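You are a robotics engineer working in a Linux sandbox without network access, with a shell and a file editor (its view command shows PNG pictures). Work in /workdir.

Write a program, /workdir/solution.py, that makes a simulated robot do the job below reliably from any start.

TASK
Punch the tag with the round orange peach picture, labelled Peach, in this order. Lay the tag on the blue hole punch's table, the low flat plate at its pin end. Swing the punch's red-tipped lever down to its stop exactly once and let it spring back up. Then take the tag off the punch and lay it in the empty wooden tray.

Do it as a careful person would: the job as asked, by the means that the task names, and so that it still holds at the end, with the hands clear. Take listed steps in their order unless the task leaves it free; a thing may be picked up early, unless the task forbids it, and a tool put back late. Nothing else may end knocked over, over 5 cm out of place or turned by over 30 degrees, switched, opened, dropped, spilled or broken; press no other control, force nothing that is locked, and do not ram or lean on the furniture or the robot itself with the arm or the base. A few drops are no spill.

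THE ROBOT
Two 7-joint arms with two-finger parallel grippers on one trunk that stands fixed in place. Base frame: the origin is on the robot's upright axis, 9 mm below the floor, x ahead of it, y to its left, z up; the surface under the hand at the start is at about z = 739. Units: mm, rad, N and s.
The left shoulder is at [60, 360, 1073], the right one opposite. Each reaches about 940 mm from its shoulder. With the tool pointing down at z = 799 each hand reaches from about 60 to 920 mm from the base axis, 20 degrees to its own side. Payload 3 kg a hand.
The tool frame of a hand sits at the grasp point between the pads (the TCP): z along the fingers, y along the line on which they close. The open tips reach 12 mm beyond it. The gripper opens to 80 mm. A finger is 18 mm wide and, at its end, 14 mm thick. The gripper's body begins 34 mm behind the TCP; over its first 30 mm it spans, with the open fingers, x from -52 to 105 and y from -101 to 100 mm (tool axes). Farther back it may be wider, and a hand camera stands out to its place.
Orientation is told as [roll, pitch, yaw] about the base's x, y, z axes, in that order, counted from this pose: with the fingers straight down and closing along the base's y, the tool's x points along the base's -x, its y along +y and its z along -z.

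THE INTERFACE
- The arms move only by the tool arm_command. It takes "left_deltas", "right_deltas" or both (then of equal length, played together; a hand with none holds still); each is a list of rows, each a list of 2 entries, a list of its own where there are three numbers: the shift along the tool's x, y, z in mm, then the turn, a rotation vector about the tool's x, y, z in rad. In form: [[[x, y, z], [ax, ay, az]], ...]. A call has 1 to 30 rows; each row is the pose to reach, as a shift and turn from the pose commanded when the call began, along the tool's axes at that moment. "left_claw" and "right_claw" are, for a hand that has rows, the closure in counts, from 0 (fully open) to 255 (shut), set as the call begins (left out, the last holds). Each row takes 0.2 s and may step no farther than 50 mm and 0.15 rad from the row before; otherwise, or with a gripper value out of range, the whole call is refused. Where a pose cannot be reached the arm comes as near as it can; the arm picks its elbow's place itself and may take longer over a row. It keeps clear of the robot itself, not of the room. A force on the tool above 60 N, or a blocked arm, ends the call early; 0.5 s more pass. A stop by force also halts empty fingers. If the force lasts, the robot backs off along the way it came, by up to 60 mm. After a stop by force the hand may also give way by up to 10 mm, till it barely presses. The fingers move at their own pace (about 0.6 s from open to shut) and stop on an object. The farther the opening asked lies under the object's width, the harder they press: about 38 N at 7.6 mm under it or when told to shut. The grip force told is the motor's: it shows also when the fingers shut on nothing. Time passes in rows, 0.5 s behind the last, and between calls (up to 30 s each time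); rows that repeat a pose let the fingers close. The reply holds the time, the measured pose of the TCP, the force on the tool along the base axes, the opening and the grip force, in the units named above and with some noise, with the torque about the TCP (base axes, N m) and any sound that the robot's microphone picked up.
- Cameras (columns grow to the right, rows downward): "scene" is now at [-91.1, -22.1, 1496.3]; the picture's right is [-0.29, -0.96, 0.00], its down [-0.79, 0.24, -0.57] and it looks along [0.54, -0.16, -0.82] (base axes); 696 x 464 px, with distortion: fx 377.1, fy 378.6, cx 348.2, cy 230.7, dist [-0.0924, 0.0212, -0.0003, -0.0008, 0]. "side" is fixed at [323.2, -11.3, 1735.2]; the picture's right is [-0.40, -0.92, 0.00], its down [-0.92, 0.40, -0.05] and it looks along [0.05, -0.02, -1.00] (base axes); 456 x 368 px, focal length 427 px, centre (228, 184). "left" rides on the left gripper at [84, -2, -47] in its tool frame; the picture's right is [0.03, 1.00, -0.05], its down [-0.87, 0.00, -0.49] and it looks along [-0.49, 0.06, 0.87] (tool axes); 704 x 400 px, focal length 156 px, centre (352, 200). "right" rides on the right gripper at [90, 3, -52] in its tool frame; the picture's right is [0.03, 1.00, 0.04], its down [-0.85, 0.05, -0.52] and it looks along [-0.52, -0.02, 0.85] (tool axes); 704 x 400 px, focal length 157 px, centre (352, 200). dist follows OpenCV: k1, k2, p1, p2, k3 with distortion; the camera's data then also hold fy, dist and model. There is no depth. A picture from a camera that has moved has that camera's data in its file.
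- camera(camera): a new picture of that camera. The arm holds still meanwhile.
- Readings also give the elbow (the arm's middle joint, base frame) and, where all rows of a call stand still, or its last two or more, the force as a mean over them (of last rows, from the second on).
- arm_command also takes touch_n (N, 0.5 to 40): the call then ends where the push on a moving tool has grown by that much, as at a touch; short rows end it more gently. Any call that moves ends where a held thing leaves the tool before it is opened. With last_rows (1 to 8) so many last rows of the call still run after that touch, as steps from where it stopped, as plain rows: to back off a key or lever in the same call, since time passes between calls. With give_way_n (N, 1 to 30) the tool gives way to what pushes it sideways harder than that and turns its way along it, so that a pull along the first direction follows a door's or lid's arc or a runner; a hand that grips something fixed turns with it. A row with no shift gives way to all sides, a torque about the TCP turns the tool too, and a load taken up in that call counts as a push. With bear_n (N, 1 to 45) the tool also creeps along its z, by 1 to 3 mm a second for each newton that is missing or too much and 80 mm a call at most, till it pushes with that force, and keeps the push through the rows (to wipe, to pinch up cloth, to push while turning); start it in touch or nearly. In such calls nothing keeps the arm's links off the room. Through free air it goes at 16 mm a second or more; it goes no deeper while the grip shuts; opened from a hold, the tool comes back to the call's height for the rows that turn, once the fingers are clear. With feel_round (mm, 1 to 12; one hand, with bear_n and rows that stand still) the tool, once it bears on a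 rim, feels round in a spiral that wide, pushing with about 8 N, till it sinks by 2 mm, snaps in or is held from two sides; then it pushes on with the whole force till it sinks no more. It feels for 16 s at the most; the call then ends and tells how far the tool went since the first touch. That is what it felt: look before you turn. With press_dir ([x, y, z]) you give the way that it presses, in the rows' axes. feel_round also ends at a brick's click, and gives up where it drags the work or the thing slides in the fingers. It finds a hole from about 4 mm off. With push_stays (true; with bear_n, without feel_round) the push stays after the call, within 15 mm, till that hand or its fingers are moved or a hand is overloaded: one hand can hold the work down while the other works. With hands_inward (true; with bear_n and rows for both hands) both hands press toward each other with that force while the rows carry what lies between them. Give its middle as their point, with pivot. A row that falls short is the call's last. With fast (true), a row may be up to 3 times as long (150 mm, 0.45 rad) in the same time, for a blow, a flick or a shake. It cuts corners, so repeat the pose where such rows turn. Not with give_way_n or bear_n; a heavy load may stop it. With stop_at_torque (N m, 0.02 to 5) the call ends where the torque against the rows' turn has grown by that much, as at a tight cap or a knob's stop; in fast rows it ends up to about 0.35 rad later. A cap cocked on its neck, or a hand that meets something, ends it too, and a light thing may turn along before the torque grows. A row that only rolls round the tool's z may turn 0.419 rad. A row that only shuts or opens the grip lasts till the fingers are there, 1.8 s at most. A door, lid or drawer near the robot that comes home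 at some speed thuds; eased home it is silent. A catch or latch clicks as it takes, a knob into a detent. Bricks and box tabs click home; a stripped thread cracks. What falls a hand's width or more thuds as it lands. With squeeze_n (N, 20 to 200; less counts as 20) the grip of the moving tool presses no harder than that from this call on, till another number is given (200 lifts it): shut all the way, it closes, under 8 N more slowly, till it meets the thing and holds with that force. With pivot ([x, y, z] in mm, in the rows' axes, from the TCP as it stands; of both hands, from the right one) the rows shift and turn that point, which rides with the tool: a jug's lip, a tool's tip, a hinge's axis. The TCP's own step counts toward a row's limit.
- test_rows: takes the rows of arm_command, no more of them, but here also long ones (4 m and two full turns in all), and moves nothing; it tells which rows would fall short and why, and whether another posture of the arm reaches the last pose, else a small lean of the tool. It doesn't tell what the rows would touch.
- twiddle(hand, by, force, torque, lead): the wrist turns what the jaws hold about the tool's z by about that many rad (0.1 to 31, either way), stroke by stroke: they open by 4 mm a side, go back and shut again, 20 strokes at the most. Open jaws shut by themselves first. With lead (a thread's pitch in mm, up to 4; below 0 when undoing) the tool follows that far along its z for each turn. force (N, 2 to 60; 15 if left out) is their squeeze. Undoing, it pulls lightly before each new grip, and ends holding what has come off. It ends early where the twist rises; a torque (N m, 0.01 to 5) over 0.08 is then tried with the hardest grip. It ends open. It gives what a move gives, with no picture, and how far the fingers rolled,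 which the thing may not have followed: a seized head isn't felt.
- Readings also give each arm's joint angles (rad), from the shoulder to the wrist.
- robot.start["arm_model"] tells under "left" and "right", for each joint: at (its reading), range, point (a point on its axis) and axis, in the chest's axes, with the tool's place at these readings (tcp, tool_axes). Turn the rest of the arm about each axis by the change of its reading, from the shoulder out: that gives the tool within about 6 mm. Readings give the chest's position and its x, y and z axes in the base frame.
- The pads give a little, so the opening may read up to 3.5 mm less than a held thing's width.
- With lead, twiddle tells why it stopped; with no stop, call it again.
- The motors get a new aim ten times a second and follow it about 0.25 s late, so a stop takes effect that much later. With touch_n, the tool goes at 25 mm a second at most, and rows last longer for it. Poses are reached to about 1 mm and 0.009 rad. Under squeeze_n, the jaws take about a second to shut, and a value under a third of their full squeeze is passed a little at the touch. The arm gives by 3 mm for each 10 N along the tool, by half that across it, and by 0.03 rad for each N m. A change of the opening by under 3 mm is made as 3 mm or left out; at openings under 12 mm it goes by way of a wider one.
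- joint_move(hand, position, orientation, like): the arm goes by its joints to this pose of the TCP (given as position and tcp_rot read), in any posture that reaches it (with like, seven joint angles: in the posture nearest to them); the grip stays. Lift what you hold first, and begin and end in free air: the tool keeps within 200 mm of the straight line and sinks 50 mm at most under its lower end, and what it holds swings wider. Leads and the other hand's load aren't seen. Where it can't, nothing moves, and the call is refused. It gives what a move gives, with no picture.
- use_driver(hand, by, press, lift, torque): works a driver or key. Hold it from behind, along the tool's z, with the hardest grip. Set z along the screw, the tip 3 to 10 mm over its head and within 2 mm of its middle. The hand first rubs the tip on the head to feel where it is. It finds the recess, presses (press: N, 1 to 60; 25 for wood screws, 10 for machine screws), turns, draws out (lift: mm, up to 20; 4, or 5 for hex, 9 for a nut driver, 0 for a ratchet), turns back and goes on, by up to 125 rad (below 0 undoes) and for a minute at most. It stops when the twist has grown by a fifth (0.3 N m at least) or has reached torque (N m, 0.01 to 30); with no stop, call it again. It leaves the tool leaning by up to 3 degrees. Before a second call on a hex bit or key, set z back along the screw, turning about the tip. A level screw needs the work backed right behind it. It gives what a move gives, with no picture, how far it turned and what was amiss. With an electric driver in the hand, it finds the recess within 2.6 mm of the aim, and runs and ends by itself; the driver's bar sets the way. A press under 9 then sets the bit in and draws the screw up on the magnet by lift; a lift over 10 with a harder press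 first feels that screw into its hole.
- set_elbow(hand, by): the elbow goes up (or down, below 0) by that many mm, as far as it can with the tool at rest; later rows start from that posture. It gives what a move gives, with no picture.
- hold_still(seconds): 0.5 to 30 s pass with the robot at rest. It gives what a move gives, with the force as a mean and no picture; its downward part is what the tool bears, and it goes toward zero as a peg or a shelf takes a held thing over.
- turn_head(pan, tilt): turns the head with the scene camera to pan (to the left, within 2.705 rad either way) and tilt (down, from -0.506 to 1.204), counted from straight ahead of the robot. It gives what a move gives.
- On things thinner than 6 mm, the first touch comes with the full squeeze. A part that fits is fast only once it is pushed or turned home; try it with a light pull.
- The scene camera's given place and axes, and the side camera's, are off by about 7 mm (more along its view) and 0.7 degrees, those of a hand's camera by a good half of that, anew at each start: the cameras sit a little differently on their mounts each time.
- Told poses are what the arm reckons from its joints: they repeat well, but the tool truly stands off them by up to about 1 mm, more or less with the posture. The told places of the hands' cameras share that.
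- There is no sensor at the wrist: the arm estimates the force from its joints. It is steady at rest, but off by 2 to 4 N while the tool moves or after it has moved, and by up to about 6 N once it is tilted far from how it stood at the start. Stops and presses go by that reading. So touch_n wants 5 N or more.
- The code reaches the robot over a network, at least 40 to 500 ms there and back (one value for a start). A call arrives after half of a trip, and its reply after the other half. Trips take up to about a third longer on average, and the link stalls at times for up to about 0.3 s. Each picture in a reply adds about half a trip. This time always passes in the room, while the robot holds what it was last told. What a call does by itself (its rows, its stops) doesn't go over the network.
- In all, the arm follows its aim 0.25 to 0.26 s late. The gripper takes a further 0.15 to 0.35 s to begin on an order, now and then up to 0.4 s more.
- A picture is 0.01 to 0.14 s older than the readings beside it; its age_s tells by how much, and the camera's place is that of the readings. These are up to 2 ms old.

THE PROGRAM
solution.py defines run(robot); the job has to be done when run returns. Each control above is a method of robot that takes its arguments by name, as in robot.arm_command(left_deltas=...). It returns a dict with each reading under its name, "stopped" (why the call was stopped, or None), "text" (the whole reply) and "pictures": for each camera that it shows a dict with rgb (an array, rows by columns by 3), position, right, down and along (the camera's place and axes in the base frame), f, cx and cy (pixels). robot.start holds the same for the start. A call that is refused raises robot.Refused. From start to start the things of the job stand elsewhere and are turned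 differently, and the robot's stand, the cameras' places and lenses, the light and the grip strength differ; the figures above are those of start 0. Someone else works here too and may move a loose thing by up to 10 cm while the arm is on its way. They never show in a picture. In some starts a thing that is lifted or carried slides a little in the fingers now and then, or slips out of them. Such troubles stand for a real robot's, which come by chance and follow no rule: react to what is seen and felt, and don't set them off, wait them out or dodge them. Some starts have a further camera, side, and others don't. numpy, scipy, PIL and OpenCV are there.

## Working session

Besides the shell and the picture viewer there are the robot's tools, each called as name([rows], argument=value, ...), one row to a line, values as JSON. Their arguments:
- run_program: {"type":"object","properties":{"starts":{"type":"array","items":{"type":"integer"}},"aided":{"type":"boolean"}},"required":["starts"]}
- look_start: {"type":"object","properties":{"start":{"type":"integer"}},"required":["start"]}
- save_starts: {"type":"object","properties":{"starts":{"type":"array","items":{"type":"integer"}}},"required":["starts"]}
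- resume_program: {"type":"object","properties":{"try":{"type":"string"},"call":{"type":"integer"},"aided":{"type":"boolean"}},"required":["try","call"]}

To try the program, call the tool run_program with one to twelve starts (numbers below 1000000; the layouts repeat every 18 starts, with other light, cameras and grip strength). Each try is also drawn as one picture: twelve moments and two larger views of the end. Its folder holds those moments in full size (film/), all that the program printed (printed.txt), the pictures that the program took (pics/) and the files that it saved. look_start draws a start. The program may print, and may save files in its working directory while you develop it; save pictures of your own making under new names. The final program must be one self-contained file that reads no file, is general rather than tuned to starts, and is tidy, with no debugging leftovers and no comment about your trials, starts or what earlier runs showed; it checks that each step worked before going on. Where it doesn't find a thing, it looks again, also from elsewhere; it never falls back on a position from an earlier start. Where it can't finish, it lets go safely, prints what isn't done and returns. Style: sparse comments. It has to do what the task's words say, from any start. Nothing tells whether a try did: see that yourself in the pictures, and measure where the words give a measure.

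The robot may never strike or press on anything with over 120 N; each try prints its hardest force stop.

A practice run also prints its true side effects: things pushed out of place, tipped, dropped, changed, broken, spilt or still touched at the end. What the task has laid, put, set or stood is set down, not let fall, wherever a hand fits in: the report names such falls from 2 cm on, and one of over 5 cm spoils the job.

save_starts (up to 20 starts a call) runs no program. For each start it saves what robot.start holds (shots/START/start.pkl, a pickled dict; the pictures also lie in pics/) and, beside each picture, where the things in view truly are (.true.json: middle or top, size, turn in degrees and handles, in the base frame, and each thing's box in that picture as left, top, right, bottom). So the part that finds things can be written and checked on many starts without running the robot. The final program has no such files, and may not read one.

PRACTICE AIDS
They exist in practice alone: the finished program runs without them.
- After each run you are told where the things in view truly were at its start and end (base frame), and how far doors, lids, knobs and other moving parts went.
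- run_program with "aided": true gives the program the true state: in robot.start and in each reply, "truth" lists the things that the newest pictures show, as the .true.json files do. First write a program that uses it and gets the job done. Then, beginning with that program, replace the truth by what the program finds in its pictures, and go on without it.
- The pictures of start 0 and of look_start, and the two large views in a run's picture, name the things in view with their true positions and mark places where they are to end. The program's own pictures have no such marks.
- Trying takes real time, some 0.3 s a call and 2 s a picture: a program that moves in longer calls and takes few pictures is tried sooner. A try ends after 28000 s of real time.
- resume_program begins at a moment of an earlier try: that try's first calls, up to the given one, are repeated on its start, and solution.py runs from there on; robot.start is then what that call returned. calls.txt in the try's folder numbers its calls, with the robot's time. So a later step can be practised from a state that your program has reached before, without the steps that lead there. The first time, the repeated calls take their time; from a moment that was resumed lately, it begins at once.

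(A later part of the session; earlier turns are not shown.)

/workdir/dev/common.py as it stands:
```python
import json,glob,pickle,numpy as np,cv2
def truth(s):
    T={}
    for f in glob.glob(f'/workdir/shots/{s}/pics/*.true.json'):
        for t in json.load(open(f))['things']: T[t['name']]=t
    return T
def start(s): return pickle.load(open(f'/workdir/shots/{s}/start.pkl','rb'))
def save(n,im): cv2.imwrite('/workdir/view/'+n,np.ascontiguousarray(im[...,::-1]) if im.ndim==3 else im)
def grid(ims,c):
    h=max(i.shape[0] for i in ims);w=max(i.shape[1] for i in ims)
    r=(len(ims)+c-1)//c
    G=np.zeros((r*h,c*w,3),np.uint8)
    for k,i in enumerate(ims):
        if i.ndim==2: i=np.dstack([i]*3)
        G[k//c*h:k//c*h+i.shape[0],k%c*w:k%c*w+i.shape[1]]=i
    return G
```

View /workdir/view/a.png

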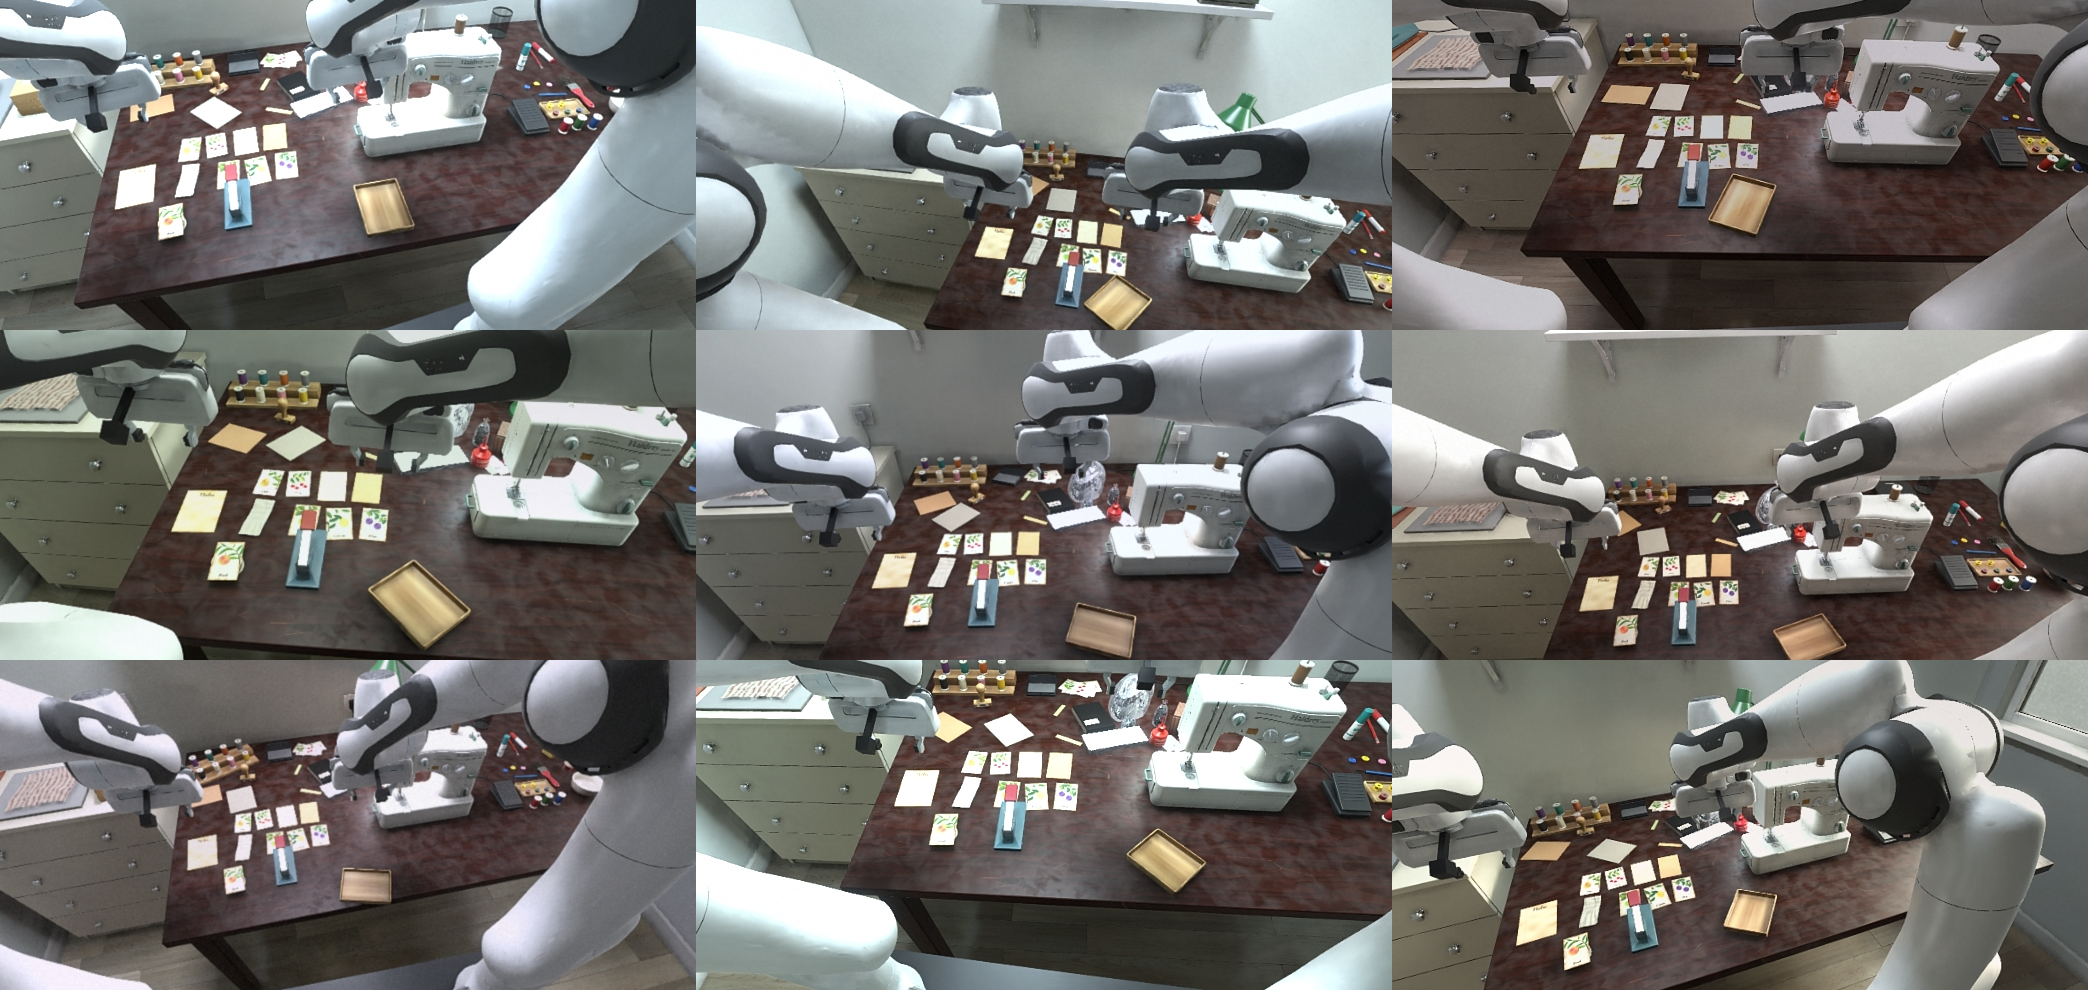

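View /workdir/view/b.png

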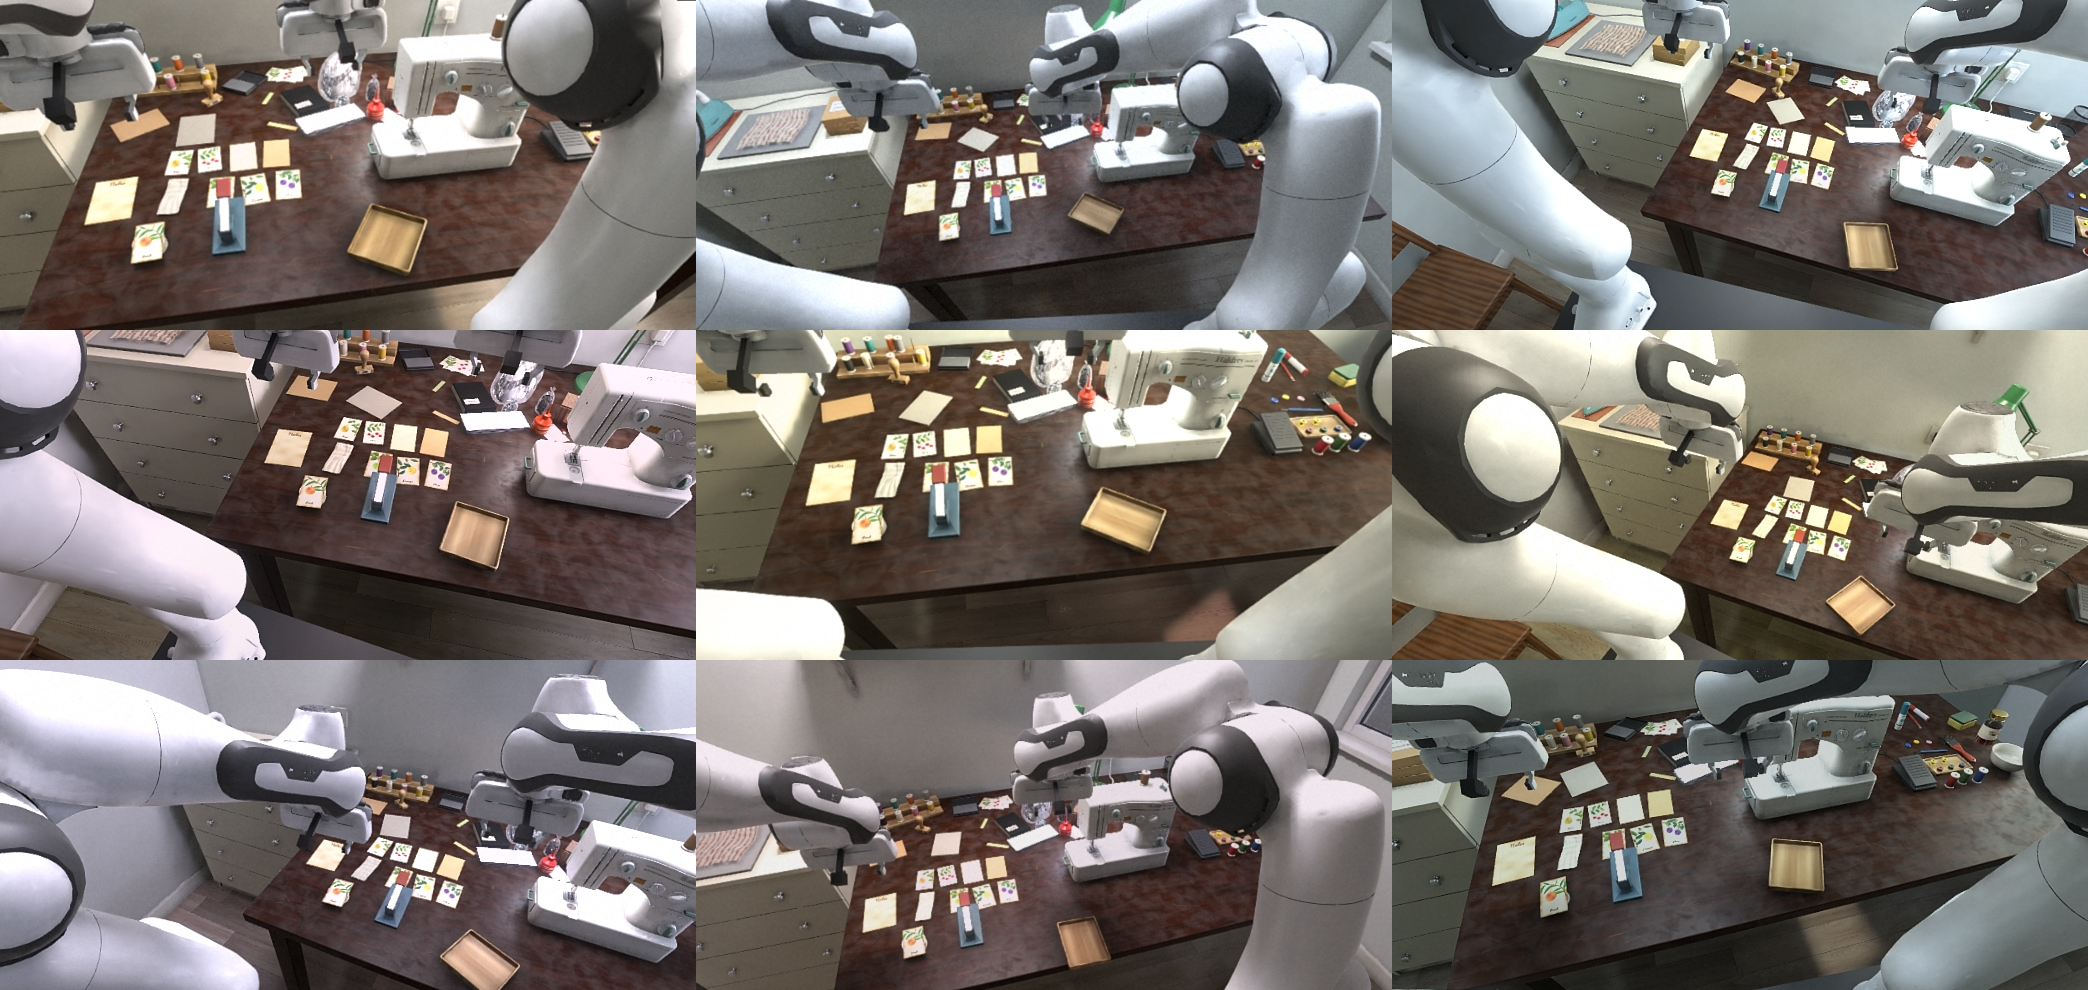

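```bash
cd /workdir; cat > dev/lib0.py <<'E'
import numpy as np, cv2, pickle
from scipy.spatial.transform import Rotation as Rot
DOWN = np.diag([-1.0, 1.0, -1.0])
UP = np.array([0,0,1.0])
def rot(axis, deg):
    a=np.asarray(axis,float); return Rot.from_rotvec(a/np.linalg.norm(a)*np.radians(deg)).as_matrix()
def Rz(d): return rot([0,0,1],d)
def Rx(d): return rot([1,0,0],d)
def Ry(d): return rot([0,1,0],d)
class Arm:
    def __init__(s, robot, side):
        s.robot, s.side = robot, side
        s.take(robot.start); s.p, s.R = s.mp.copy(), s.mR.copy()
    def take(s, r):
        s.last = r
        s.mp = np.array(r[s.side+'_position'], float)
        s.mR = Rot.from_euler('xyz', r[s.side+'_tcp_rot']).as_matrix() @ DOWN
        s.force = np.array(r[s.side+'_wrist_force'], float)
        s.width = r[s.side+'_grip_width']
    def rows(s, poses, width=None, **kw):
        for i in range(0,len(poses),30):
            part=poses[i:i+30]
            rows=[[(s.R.T@(p-s.p)).tolist(), Rot.from_matrix(s.R.T@R).as_rotvec().tolist()] for p,R in part]
            a={s.side+'_deltas':rows}
            if width is not None: a[s.side+'_claw']=int(round(255*(1-width/80)))
            r=s.robot.arm_command(**a,**kw); s.take(r)
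            if r['stopped']:
                print('STOP',r['stopped']); s.p,s.R=s.mp.copy(),s.mR.copy(); return r
            s.p,s.R=np.array(part[-1][0],float),part[-1][1]
        return r
    def move(s,p=None,R=None,step=40,turn=0.13,width=None,hold=0,**kw):
        p=s.p if p is None else np.array(p,float); R=s.R if R is None else R
        w=Rot.from_matrix(R@s.R.T).as_rotvec()
        n=max(1,int(np.ceil(max(np.linalg.norm(p-s.p)/step,np.linalg.norm(w)/turn))))
        poses=[(s.p+(p-s.p)*k/n,Rot.from_rotvec(w*k/n).as_matrix()@s.R) for k in range(1,n+1)]
        return s.rows(poses+[poses[-1]]*hold,width,**kw)
    def log(s,t=''):
        print(t,s.side,'p',s.mp.round(1),'err',(s.mp-s.p).round(1),'F',s.force,'w',s.width,'g',s.last[s.side+'_gripper_force'])
def T(r): return {t['name']:t for t in r.get('truth',[])} if isinstance(r.get('truth'),list) else {t['name']:t for t in r['truth']['things']}
E
cat > dev/e1.py <<'E'
def run(robot):
    t=T(robot.start); L=Arm(robot,'left'); R=Arm(robot,'right')
    top=np.array(t["tag punch's table"]['top']); tag=np.array(t['peach tag']['centre'])
    yaw=t["tag punch's table"]['yaw']+90
    F=Rz(yaw)
    r=L.move(top+F@[-20,0,120],F@DOWN); print(r['text']); print(list(r.keys()), list(r['pictures'])); 
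    r=robot.camera(camera='left'); print(r['text']); print(list(r.keys()))
    L.move(top+F@[-45,0,25],F@Ry(-25)@DOWN); L.log(); robot.camera(camera='left')
    L.move(top+F@[-45,0,120],F@DOWN)
    L.move(top+F@[40,60,120],F@Rz(-90)@DOWN)
    L.move(top+F@[40,55,50],F@Rz(-90)@Ry(-25)@DOWN); L.log(); robot.camera(camera='left')
    L.move(top+F@[40,60,140],F@Rz(-90)@DOWN)
    L.move(tag+F@[-70,0,120],F@DOWN)
    L.move(tag+F@[-70,0,10],F@Ry(-25)@DOWN); L.log(); robot.camera(camera='left')
    L.move(tag+F@[0,0,100],F@DOWN); robot.camera(camera='left')
    L.move(tag+F@[0,100,200],F@DOWN)
    R.move(top+F@[0,-80,150],F@Rz(90)@DOWN)
    R.move(top+F@[10,-50,12],F@Rz(90)@Ry(-22)@DOWN); R.log(); robot.camera(camera='right')
    robot.camera(camera='scene')
E
cat dev/lib0.py dev/e1.py > solution.py
```

```text
(no output)
```

run_program(starts=[0], aided=true)

```text
start 0: the program ran to its end; ended at 30 s after 19 calls; force stops 0; side effects: none; picture: runs/002_start0/film.png
truly, at the start (base frame, mm): peach tag middle [574.0, 231.0, 760.0], its own corners [[524.0, 262.0, 760.0], [522.0, 202.0, 760.0], [624.0, 199.0, 760.0], [626.0, 259.0, 760.0]], 100% lying open; tag punch's table top [523.0, 70.0, 751.0], turned -96.0 degrees; tag punch lever middle [611.0, 60.0, 804.0], turned to -0.0 degrees (shut 0.0, open 21.0); wooden tag tray middle [462.0, -288.0, 748.0], turned -5.0 degrees; thread tension dial middle [673.0, -453.0, 971.0], turned to 90.0 degrees (shut 0.0, open 180.0); bobbin cover middle [655.0, -398.0, 815.0], slid to 0.0 (shut 0.0, open 35.0); presser foot middle [726.0, -405.0, 852.0], slid to 6.0 (shut 0.0, open 9.0); brown thread bobbin middle [673.0, -400.0, 806.0], turned -96.0 degrees; cream ribbon reel middle [574.0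, 231.0, 749.0], turned -96.0 degrees; feed dog middle [711.0, -404.0, 814.0], slid to -0.0 (shut -1.0, open 3.0); accessory drawer middle [710.0, -339.0, 778.0], slid to 0.0 (shut 0.0, open 55.0); stitch width dial middle [657.0, -534.0, 941.0], turned to 96.0 degrees (shut 0.0, open 120.0); muslin strip middle [718.0, 185.0, 740.0], its own corners [[665.0, 222.0, 740.0], [657.0, 175.0, 739.0], [771.0, 149.0, 739.0], [780.0, 196.0, 740.0]], 100% lying open; tag punch middle [589.0, 63.0, 766.0], turned -96.0 degrees; journal page middle [750.0, 330.0, 739.0], its own corners [[681.0, 385.0, 739.0], [676.0, 283.0, 739.0], [820.0, 276.0, 739.0], [825.0, 378.0, 739.0]], 100% lying open; stitch length dial middle [642.0, -574.0, 941.0], turned to 60.0 degrees (shut 0.0, open 90.0)
truly, at the end (base frame, mm): peach tag middle [574.0, 231.0, 760.0], its own corners [[524.0, 262.0, 760.0], [522.0, 202.0, 760.0], [624.0, 199.0, 760.0], [626.0, 259.0, 760.0]], 100% lying open; tag punch's table top [523.0, 70.0, 751.0], turned -96.0 degrees; tag punch lever middle [611.0, 60.0, 804.0], turned to -0.0 degrees (shut 0.0, open 21.0); wooden tag tray middle [462.0, -288.0, 748.0], turned -5.0 degrees; punch pin middle [558.0, 66.0, 773.0], slid to -0.0 (shut 0.0, open 5.0); tag punch middle [589.0, 63.0, 766.0], turned -96.0 degrees; lemon tag middle [697.0, -6.0, 739.0], its own corners [[646.0, 24.0, 739.0], [646.0, -36.0, 739.0], [748.0, -36.0, 739.0], [748.0, 25.0, 739.0]], 100% lying open; apple tag middle [709.0, 74.0, 739.0], its own corners [[662.0, 111.0, 740.0], [654.0, 51.0, 739.0], [756.0, 37.0, 739.0], [764.0, 97.0, 739.0]], 100% lying open; plum tag middle [693.0, -87.0, 739.0], its own corners [[647.0, -49.0, 739.0], [638.0, -109.0, 739.0], [739.0, -124.0, 739.0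], [748.0, -65.0, 739.0]], 100% lying open; cream ribbon reel middle [574.0, 231.0, 749.0], turned -96.0 degrees; muslin strip middle [718.0, 185.0, 740.0], its own corners [[665.0, 222.0, 740.0], [657.0, 175.0, 739.0], [771.0, 149.0, 739.0], [780.0, 196.0, 740.0]], 100% lying open; journal page middle [750.0, 330.0, 739.0], its own corners [[681.0, 385.0, 739.0], [676.0, 283.0, 739.0], [820.0, 276.0, 739.0], [825.0, 378.0, 739.0]], 100% lying open; beige backing card middle [831.0, 9.0, 739.0], its own corners [[777.0, 47.0, 739.0], [773.0, -21.0, 739.0], [884.0, -29.0, 739.0], [889.0, 39.0, 739.0]], 100% lying open; brown backing card middle [822.0, -78.0, 739.0], its own corners [[772.0, -36.0, 739.0], [761.0, -103.0, 739.0], [872.0, -120.0, 739.0], [882.0, -53.0, 739.0]], 100% lying open; cherry picture middle [842.0, 96.0, 739.0], its own corners [[794.0, 126.0, 739.0], [793.0, 67.0, 739.0], [891.0, 66.0, 739.0], [891.0, 125.0, 739.0]], 100% lying open; pear picture middle [850.0, 174.0, 739.0], its own corners [[807.0, 211.0, 739.0], [797.0, 153.0, 739.0], [893.0, 137.0, 739.0], [903.0, 194.0, 739.0]], 100% lying open
truly, parts that move: tag punch lever turns from 0 (shut) to 21 (open) degrees: -0 at the start, -0 to -0 on the way, -0 at the end; thread tension dial turns from 0 (shut) to 180 (open) degrees: 90 at the start, 90 to 90 on the way, 90 at the end; bobbin cover slides from 0 (shut) to 35 (open) mm: 0 at the start, 0 to 0 on the way, 0 at the end; presser foot slides from 0 (shut) to 9 (open) mm: 6 at the start, 6 to 6 on the way, 6 at the end; feed dog slides from -1 (shut) to 3 (open) mm: -0 at the start, -0 to -0 on the way, -0 at the end; accessory drawer slides from 0 (shut) to 55 (open) mm: 0 at the start, 0 to 0 on the way, 0 at the end; stitch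 width dial turns from 0 (shut) to 120 (open) degrees: 96 at the start, 96 to 96 on the way, 96 at the end; stitch length dial turns from 0 (shut) to 90 (open) degrees: 60 at the start, 60 to 60 on the way, 60 at the end
time_s: 2.0
left_position: [502.5, 72.2, 870.7]
left_tcp_rot: [0.004, 0.002, -0.104]
left_wrist_force: [2.0, 0.1, -0.4]
left_wrist_torque: [-0.02, 0.2, 0.01]
left_grip_width: 80.0
left_gripper_force: 0.2
left_joint angles: [0.354, 0.274, 0.215, 2.3, -0.11, 0.578, 0.55]
left_elbow: [206.9, 287.0, 1354.8]
right_position: [559.7, -250.0, 1023.9]
right_tcp_rot: [0.0, 0.0, 0.0]
right_wrist_force: [0.1, 0.6, 0.6]
right_wrist_torque: [-0.04, -0.02, 0.01]
right_grip_width: 80.0
right_gripper_force: 0.1
right_joint angles: [0.131, -0.054, 0.086, 2.262, 0.005, 0.934, 0.213]
right_elbow: [124.0, -345.1, 1393.0]
left joints allow a turn about the tool's z of: [4.712, -1.571]
chest position: [-0.0, 0.3, 1073.0]
chest axes: [[1.0, 0.0, 0.0], [0.0, 1.0, -0.0001], [0.0, 0.0001, 1.0]]
head pan, tilt: [-0.295, 0.969]
['stopped', 'text', 'time_s', 'left_position', 'left_tcp_rot', 'left_wrist_force', 'left_wrist_torque', 'left_grip_width', 'left_gripper_force', 'left_joint angles', 'left_elbow', 'right_position', 'right_tcp_rot', 'right_wrist_force', 'right_wrist_torque', 'right_grip_width', 'right_gripper_force', 'right_joint angles', 'right_elbow', "left joints allow a turn about the tool's z of", 'chest position', 'chest axes', 'head pan, tilt', 'truth', 'pictures'] []
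taken
['stopped', 'text', 'taken', 'truth', 'pictures']
 left p [478.7  75.7 775.3] err [ 0.5  1.  -0.7] F [-0.8  0.9  0.2] w 80.0 g 0.0
 left p [568.6 120.3 800.8] err [ 0.1 -0.2 -0.2] F [ 0.   0.  -0.7] w 80.0 g 0.0
 left p [504.4 239.3 769.9] err [ 0.   1.  -0.1] F [-1.1  0.7  1.8] w 80.0 g 0.1
 right p [527.9  19.1 763.6] err [ 0.2 -0.1  0.6] F [1.3 0.6 0. ] w 80.0 g 0.2
```

```bash
cd /workdir; ls runs/002_start0 runs/002_start0/pics runs/002_start0/film; cat > dev/pics.py <<'E'
import sys,glob
from common import *
run=sys.argv[1]; sc=float(sys.argv[2]); cols=int(sys.argv[3])
fs=sorted(f for f in glob.glob(f'/workdir/runs/{run}*/pics/*.png') if '/000_' not in f)
if len(sys.argv)>4: fs=[fs[int(i)] for i in sys.argv[4].split(',')]
print([f.split('/')[-1] for f in fs])
save('a.png',grid([cv2.resize(cv2.imread(f)[...,::-1],None,fx=sc,fy=sc,interpolation=cv2.INTER_CUBIC) for f in fs],cols))
E
cd dev; python3 pics.py 002 1.4 2
```

```text
runs/002_start0:
calls.txt
film
film.png
pics
printed.txt
solution.py

runs/002_start0/film:
00_0s.png
01_7s.png
02_7s.png
03_13s.png
04_13s.png
05_20s.png
06_20s.png
07_28s.png
08_28s.png
09_30s.png
10_30s.png
11_30s.png

runs/002_start0/pics:
000_left.json
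000_left.png
000_right.json
000_right.png
000_scene.json
000_scene.png
000_side.json
000_side.png
002_left.json
002_left.png
004_left.json
004_left.png
009_left.json
009_left.png
015_left.json
015_left.png
017_left.json
017_left.png
022_right.json
022_right.png
023_scene.json
023_scene.png
['002_left.png', '004_left.png', '009_left.png', '015_left.png', '017_left.png', '022_right.png', '023_scene.png']
```

View /workdir/view/a.png

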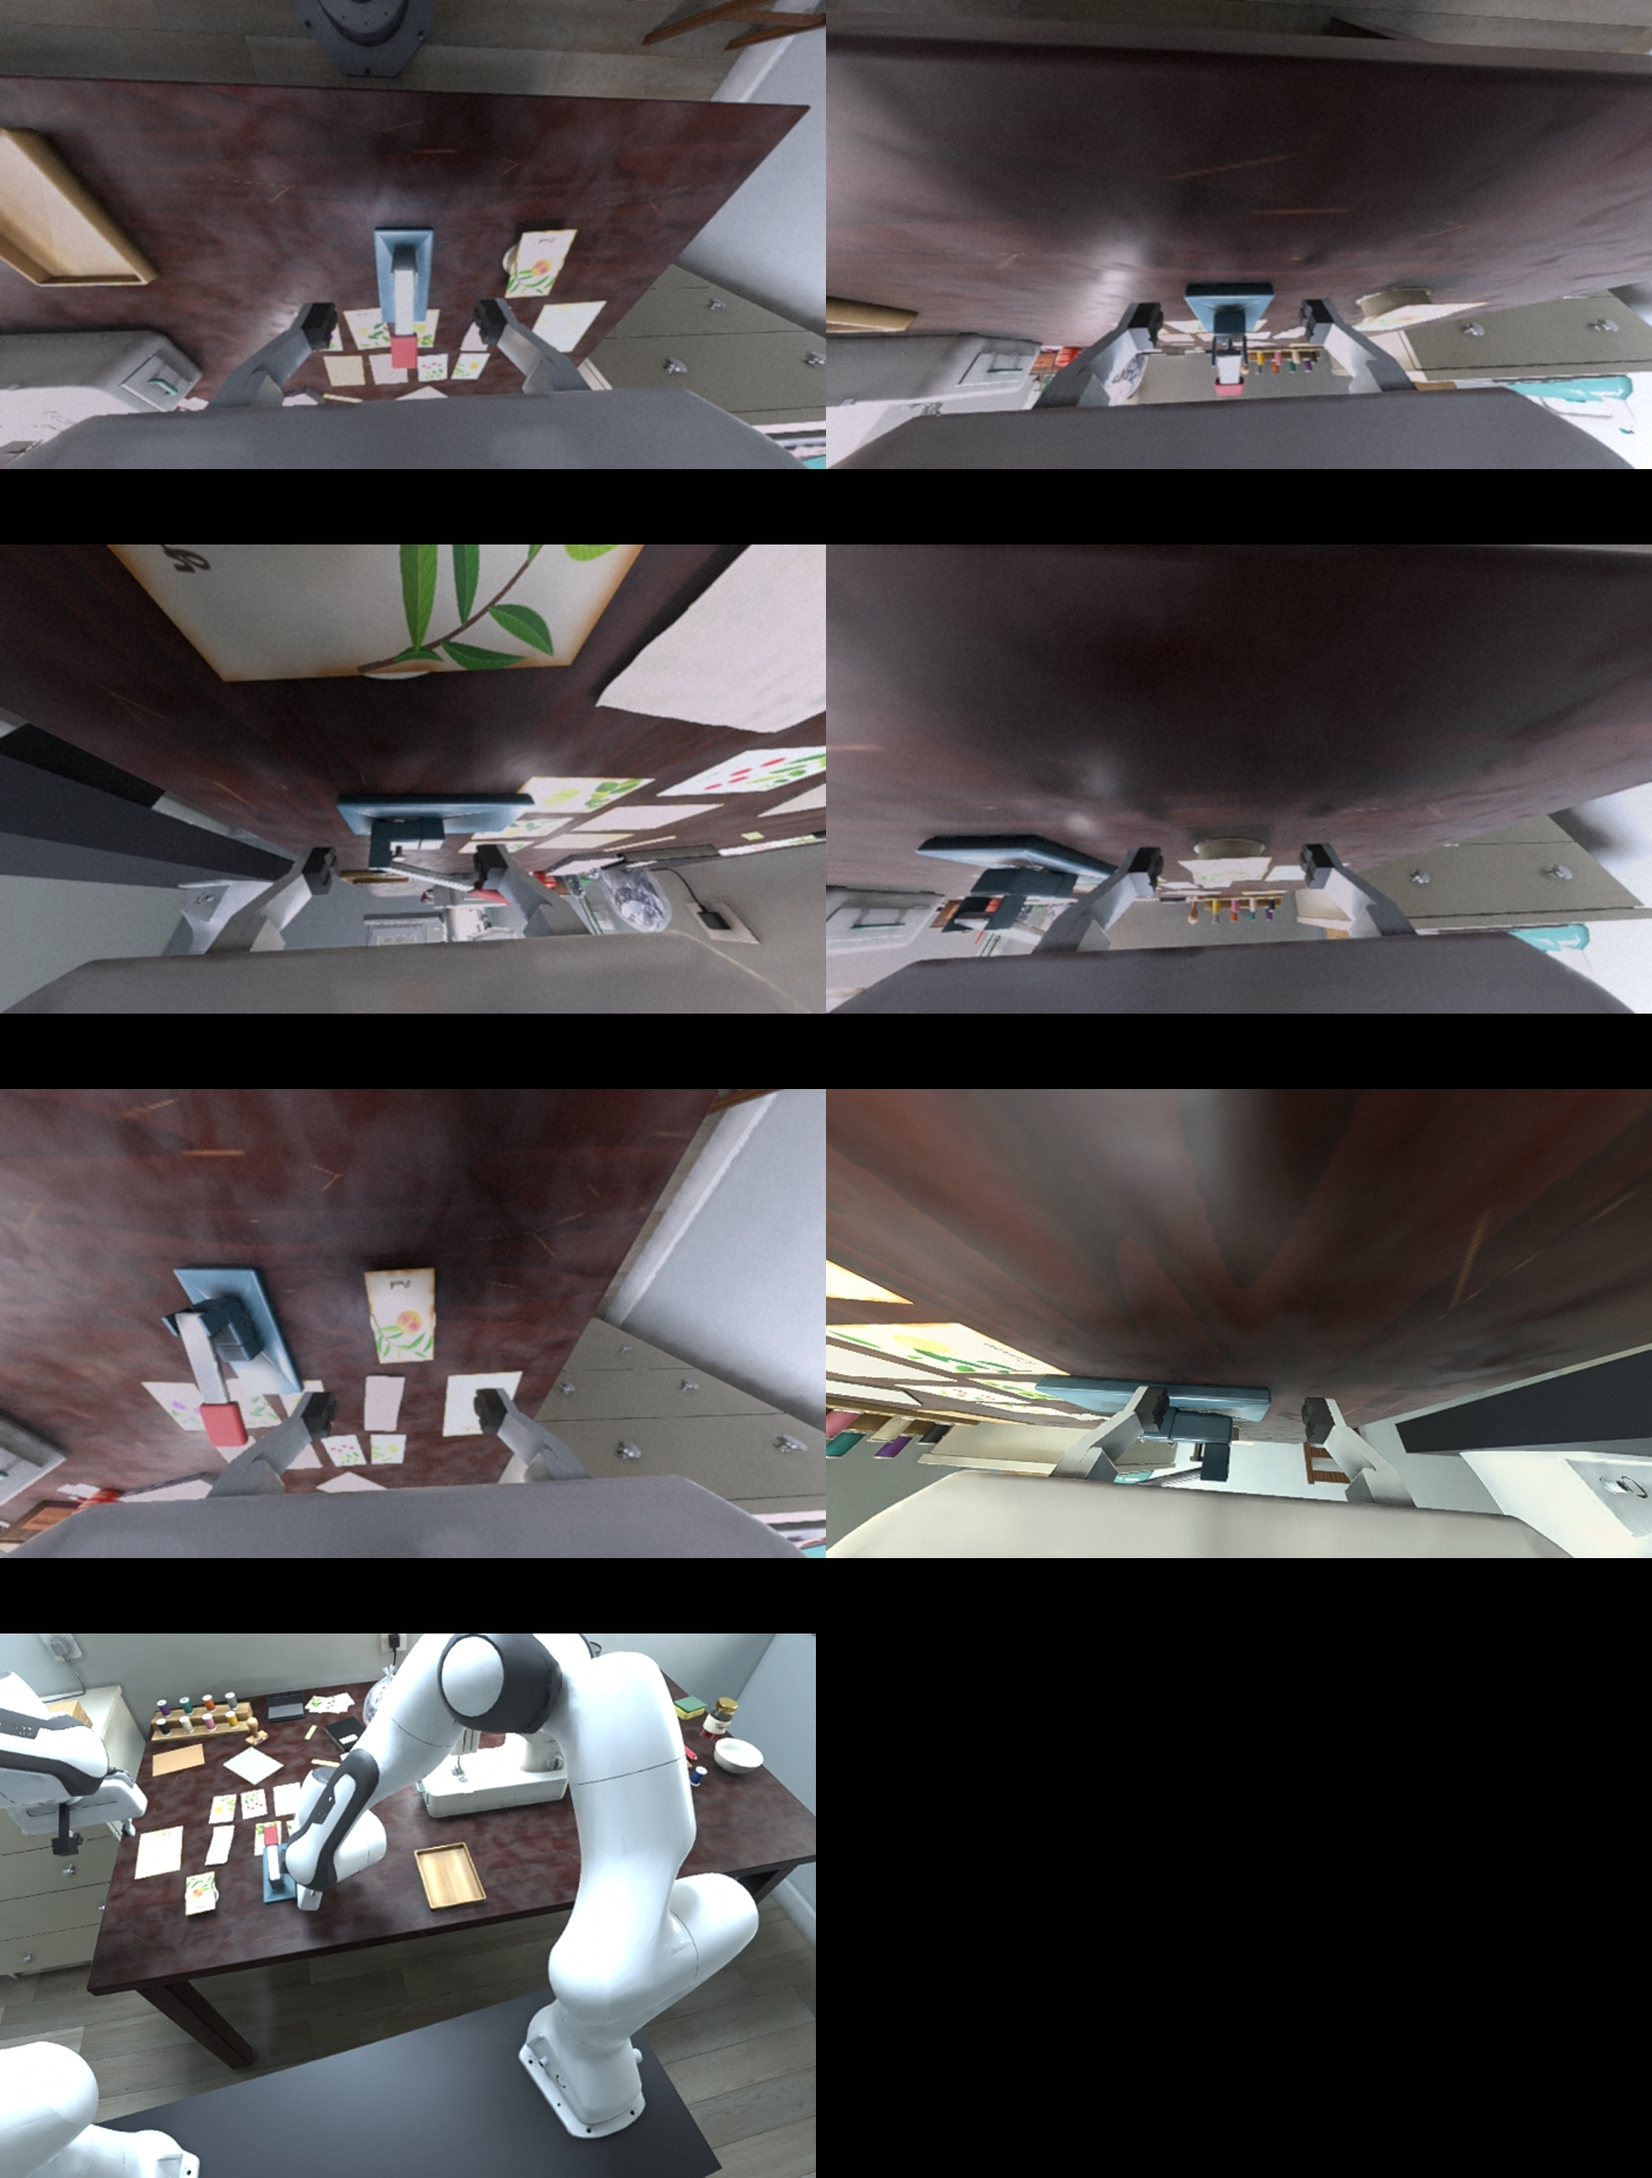

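```bash
cd /workdir/dev; python3 -c "
from common import *
def L(n,x0,x1,y0,y1,s):
    im=cv2.imread('/workdir/runs/002_start0/pics/'+n)[...,::-1][y0:y1,x0:x1][::-1,::-1]
    im=(255*(im/255.)**0.55).astype(np.uint8)
    return cv2.resize(im,None,fx=s,fy=s,interpolation=cv2.INTER_CUBIC)
save('a.png',grid([L('009_left.png',275,465,200,320,4.4),L('022_right.png',190,390,235,350,4.2),L('004_left.png',285,405,230,340,4.6),L('015_left.png',60,270,235,345,4)],2))
"
```

```text
(no output)
```

View /workdir/view/a.png

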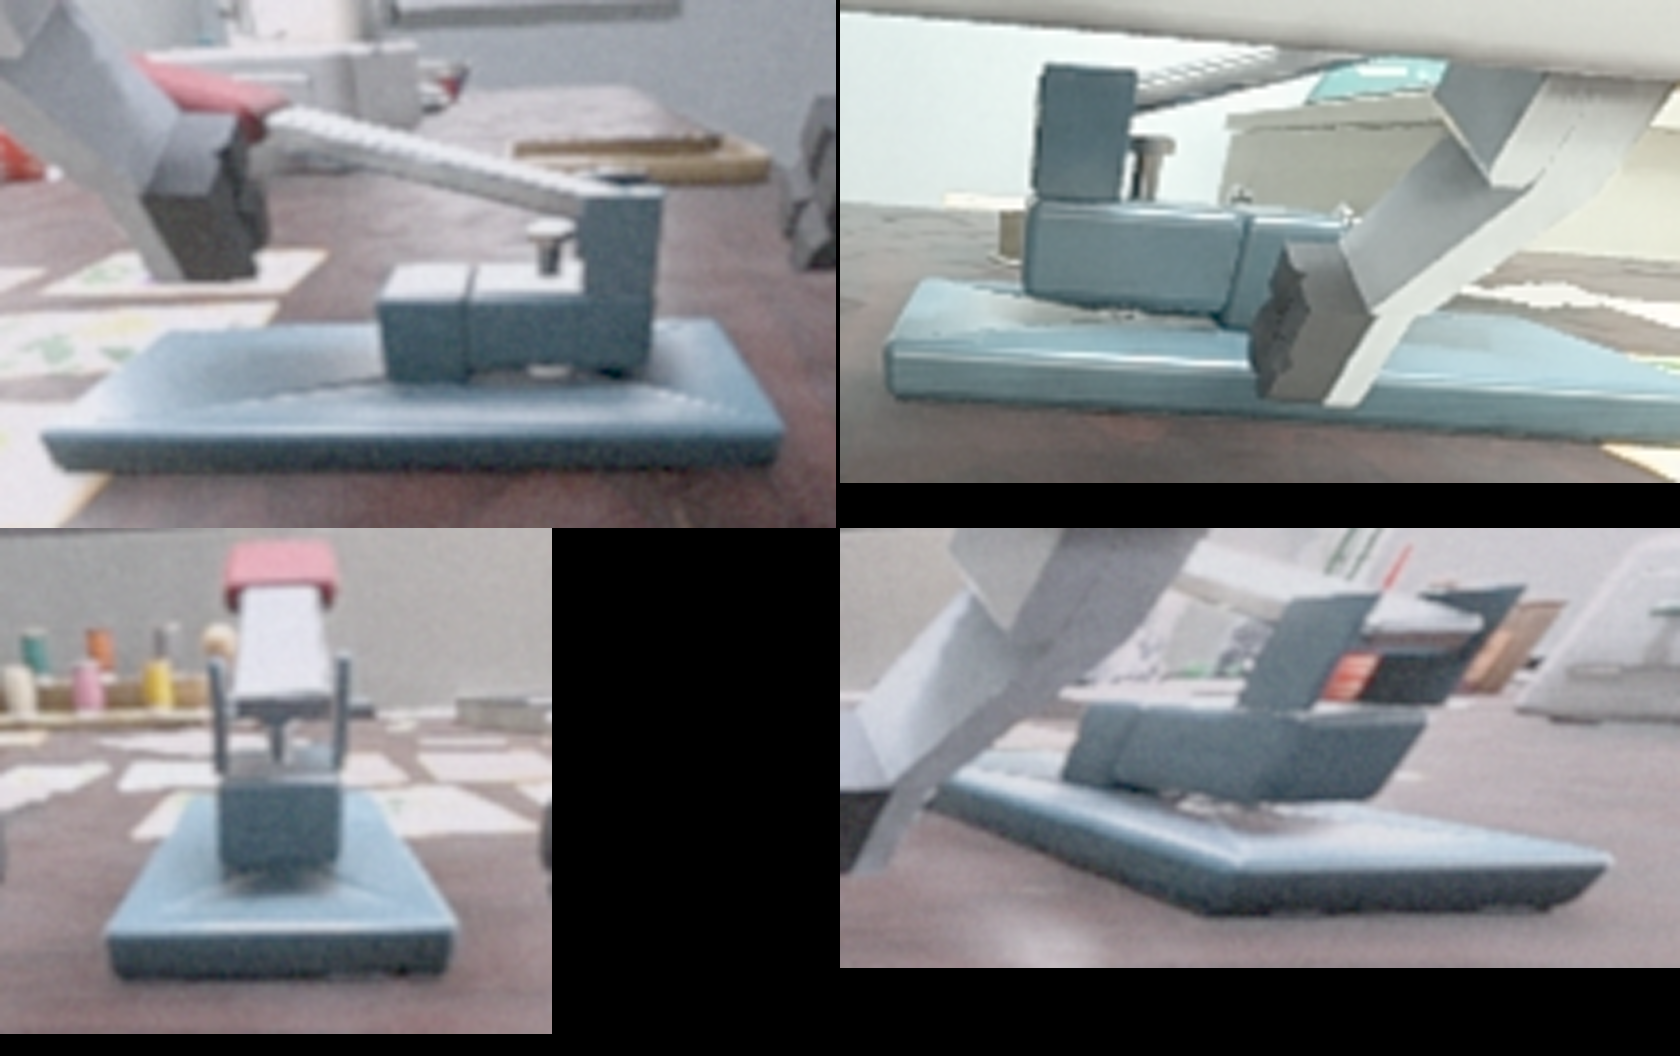

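```bash
cd /workdir/dev; cat > ik.py <<'E'
from common import *
from lib0 import *
def rodr(a,t):
    K=np.array([[0,-a[2],a[1]],[a[2],0,-a[0]],[-a[1],a[0],0]]);return np.eye(3)+np.sin(t)*K+(1-np.cos(t))*K@K
class Chain:
    def __init__(s,st,side):
        m=st['arm_model'][side]; c=np.array(st['chest position'])
        s.q0=np.array(m['at']); s.rng=np.array(m['range']); s.pt=np.array(m['point'])+c; s.ax=np.array(m['axis']); s.ax/=np.linalg.norm(s.ax,axis=1)[:,None]
        s.tcp=np.array(m['tcp'])+c; s.R=np.array(m['tool_axes']).T
    def fk(s,q):
        R=np.eye(3);t=np.zeros(3);P=[];A=[]
        for i in range(7):
            P.append(R@s.pt[i]+t);A.append(R@s.ax[i])
            R=R@rodr(s.ax[i],q[i]-s.q0[i]); t=P[-1]-R@s.pt[i]
        return R@s.tcp+t,R@s.R,np.array(P),np.array(A)
    def ik(s,p,R,q,n=60,m=0.08):
        q=q.copy()
        for _ in range(n):
            pp,RR,P,A=s.fk(q)
            e=np.r_[(p-pp)/300,Rot.from_matrix(R@RR.T).as_rotvec()]
            if np.linalg.norm(e)<1e-3: return q,True
            J=np.vstack([np.cross(A,pp-P).T/300,A.T])
            for k in range(2):
                d=J.T@np.linalg.solve(J@J.T+1e-3*np.eye(6),e)
                bad=((q<=s.rng[:,0]+m+1e-9)&(d<0))|((q>=s.rng[:,1]-m-1e-9)&(d>0))
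                if not bad.any(): break
                J[:,bad]=0
            q=np.clip(q+d*min(1,0.4/(abs(d).max()+1e-9)),s.rng[:,0]+m,s.rng[:,1]-m)
        return q,False
def tilt(head,th,sgn): return Rz(head)@Ry(-th)@Rz(90*sgn)@DOWN
if __name__=='__main__':
  for s in range(18):
    st=start(s);t=truth(s)
    c=np.array(t['peach tag']['own_corners']);near=(c[0]+c[1])/2;far=(c[2]+c[3])/2;h=np.degrees(np.arctan2(*(far-near)[1::-1]))
    top=np.array(t["tag punch's table"]['top']);hp=t["tag punch's table"]['yaw']+90
    tr=t['wooden tag tray'];ht=(tr['yaw']+90)%180-90;tc=np.array(tr['centre'])
    out=f'{s:2d} '
    for side,sg in(('left',-1),('right',1)):
        C=Chain(st,side);out+=' | '+side
        for nm,p,hh in(('near',near,h),('far',far,h+180*sg),('punch',top-Rz(hp)@[52,0,0],hp),('tray%d'%ht,tc-Rz(ht)@[50,0,0],ht),('trayB',tc+Rz(ht)@[50,0,0],ht+180*sg)):
            q=C.q0;best=-1
            for k in np.linspace(0,1,8): q,ok=C.ik(C.tcp+(p+[0,0,30]-C.tcp)*k,Rz((hh+90*sg)*k)@DOWN,q)
            for th in range(0,65,5):
                q,ok=C.ik(p+[0,0,30],tilt(hh,th,sg),q)
                if not ok: break
                best=th
            out+=f' {nm}:{best}'
    print(out)
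E
python3 ik.py
cat > e2.py <<'E'
def tilt(head,th,sgn): return Rz(head)@Ry(-th)@Rz(90*sgn)@DOWN
def run(robot):
    R=Arm(robot,'right'); z0=739
    R.move([480,-100,900],tilt(0,0,1))
    for w,ths in ((80,(0,15,30,40,45,50)),(0,(0,20,30,45,60))):
      for th in ths:
        s,c=np.sin(np.radians(th)),np.cos(np.radians(th))
        h=max(12*c+(w/2+14)*s,101*s-34*c)
        R.move([520,-100,z0+h+30],tilt(0,th,1),width=w)
        R.move([520,-100,z0+h+8],hold=2); f0=R.force
        r=R.move([520,-100,z0+h-14],step=1,touch_n=6)
        print(w,th,'pred',round(h,1),'got',round(R.mp[2]-z0,1),'tilt',round(np.degrees(np.arccos(-R.mR[2,2])),1),R.force-f0,r['right_wrist_torque'],r['right_joint angles'])
        R.move([520,-100,z0+h+30])
    print(robot.test_rows(right_deltas=[[[0,0,-300],[0,0,0]],[[0,0,-600],[0,0,0]]]))
E
cat lib0.py e2.py > ../solution.py
```

```text
 0  | left near:30 far:-1 punch:35 tray-5:60 trayB:0 | right near:60 far:-1 punch:60 tray-5:20 trayB:0
 1  | left near:20 far:10 punch:60 tray-33:30 trayB:-1 | right near:60 far:5 punch:60 tray-33:60 trayB:60
 2  | left near:30 far:-1 punch:60 tray-22:60 trayB:-1 | right near:60 far:-1 punch:60 tray-22:60 trayB:60
 3  | left near:40 far:-1 punch:60 tray47:60 trayB:60 | right near:60 far:-1 punch:60 tray47:25 trayB:-1
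 4  | left near:25 far:-1 punch:60 tray67:40 trayB:60 | right near:60 far:-1 punch:60 tray67:35 trayB:-1
 5  | left near:25 far:-1 punch:45 tray-77:55 trayB:-1 | right near:60 far:10 punch:60 tray-77:60 trayB:60
 6  | left near:25 far:-1 punch:35 tray76:40 trayB:60 | right near:60 far:-1 punch:60 tray76:60 trayB:-1
 7  | left near:25 far:-1 punch:30 tray50:45 trayB:60 | right near:60 far:-1 punch:60 tray50:35 trayB:-1
 8  | left near:30 far:-1 punch:60 tray-32:55 trayB:-1 | right near:60 far:-1 punch:60 tray-32:60 trayB:60
 9  | left near:50 far:-1 punch:60 tray-37:60 trayB:-1 | right near:60 far:-1 punch:60 tray-37:60 trayB:60
10  | left near:15 far:-1 punch:25 tray57:60 trayB:60 | right near:60 far:-1 punch:60 tray57:35 trayB:-1
11  | left near:20 far:0 punch:60 tray12:60 trayB:50 | right near:60 far:15 punch:60 tray12:5 trayB:-1
12  | left near:60 far:-1 punch:60 tray-4:60 trayB:20 | right near:60 far:-1 punch:60 tray-4:60 trayB:30
13  | left near:45 far:-1 punch:60 tray61:25 trayB:60 | right near:60 far:-1 punch:60 tray61:60 trayB:-1
14  | left near:20 far:-1 punch:25 tray-27:35 trayB:-1 | right near:60 far:-1 punch:60 tray-27:60 trayB:60
15  | left near:30 far:-1 punch:60 tray61:60 trayB:60 | right near:60 far:-1 punch:60 tray61:40 trayB:-1
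16  | left near:20 far:-1 punch:35 tray3:60 trayB:30 | right near:60 far:-1 punch:60 tray3:20 trayB:5
17  | left near:50 far:-1 punch:60 tray-17:60 trayB:-1 | right near:60 far:-1 punch:60 tray-17:60 trayB:50
```

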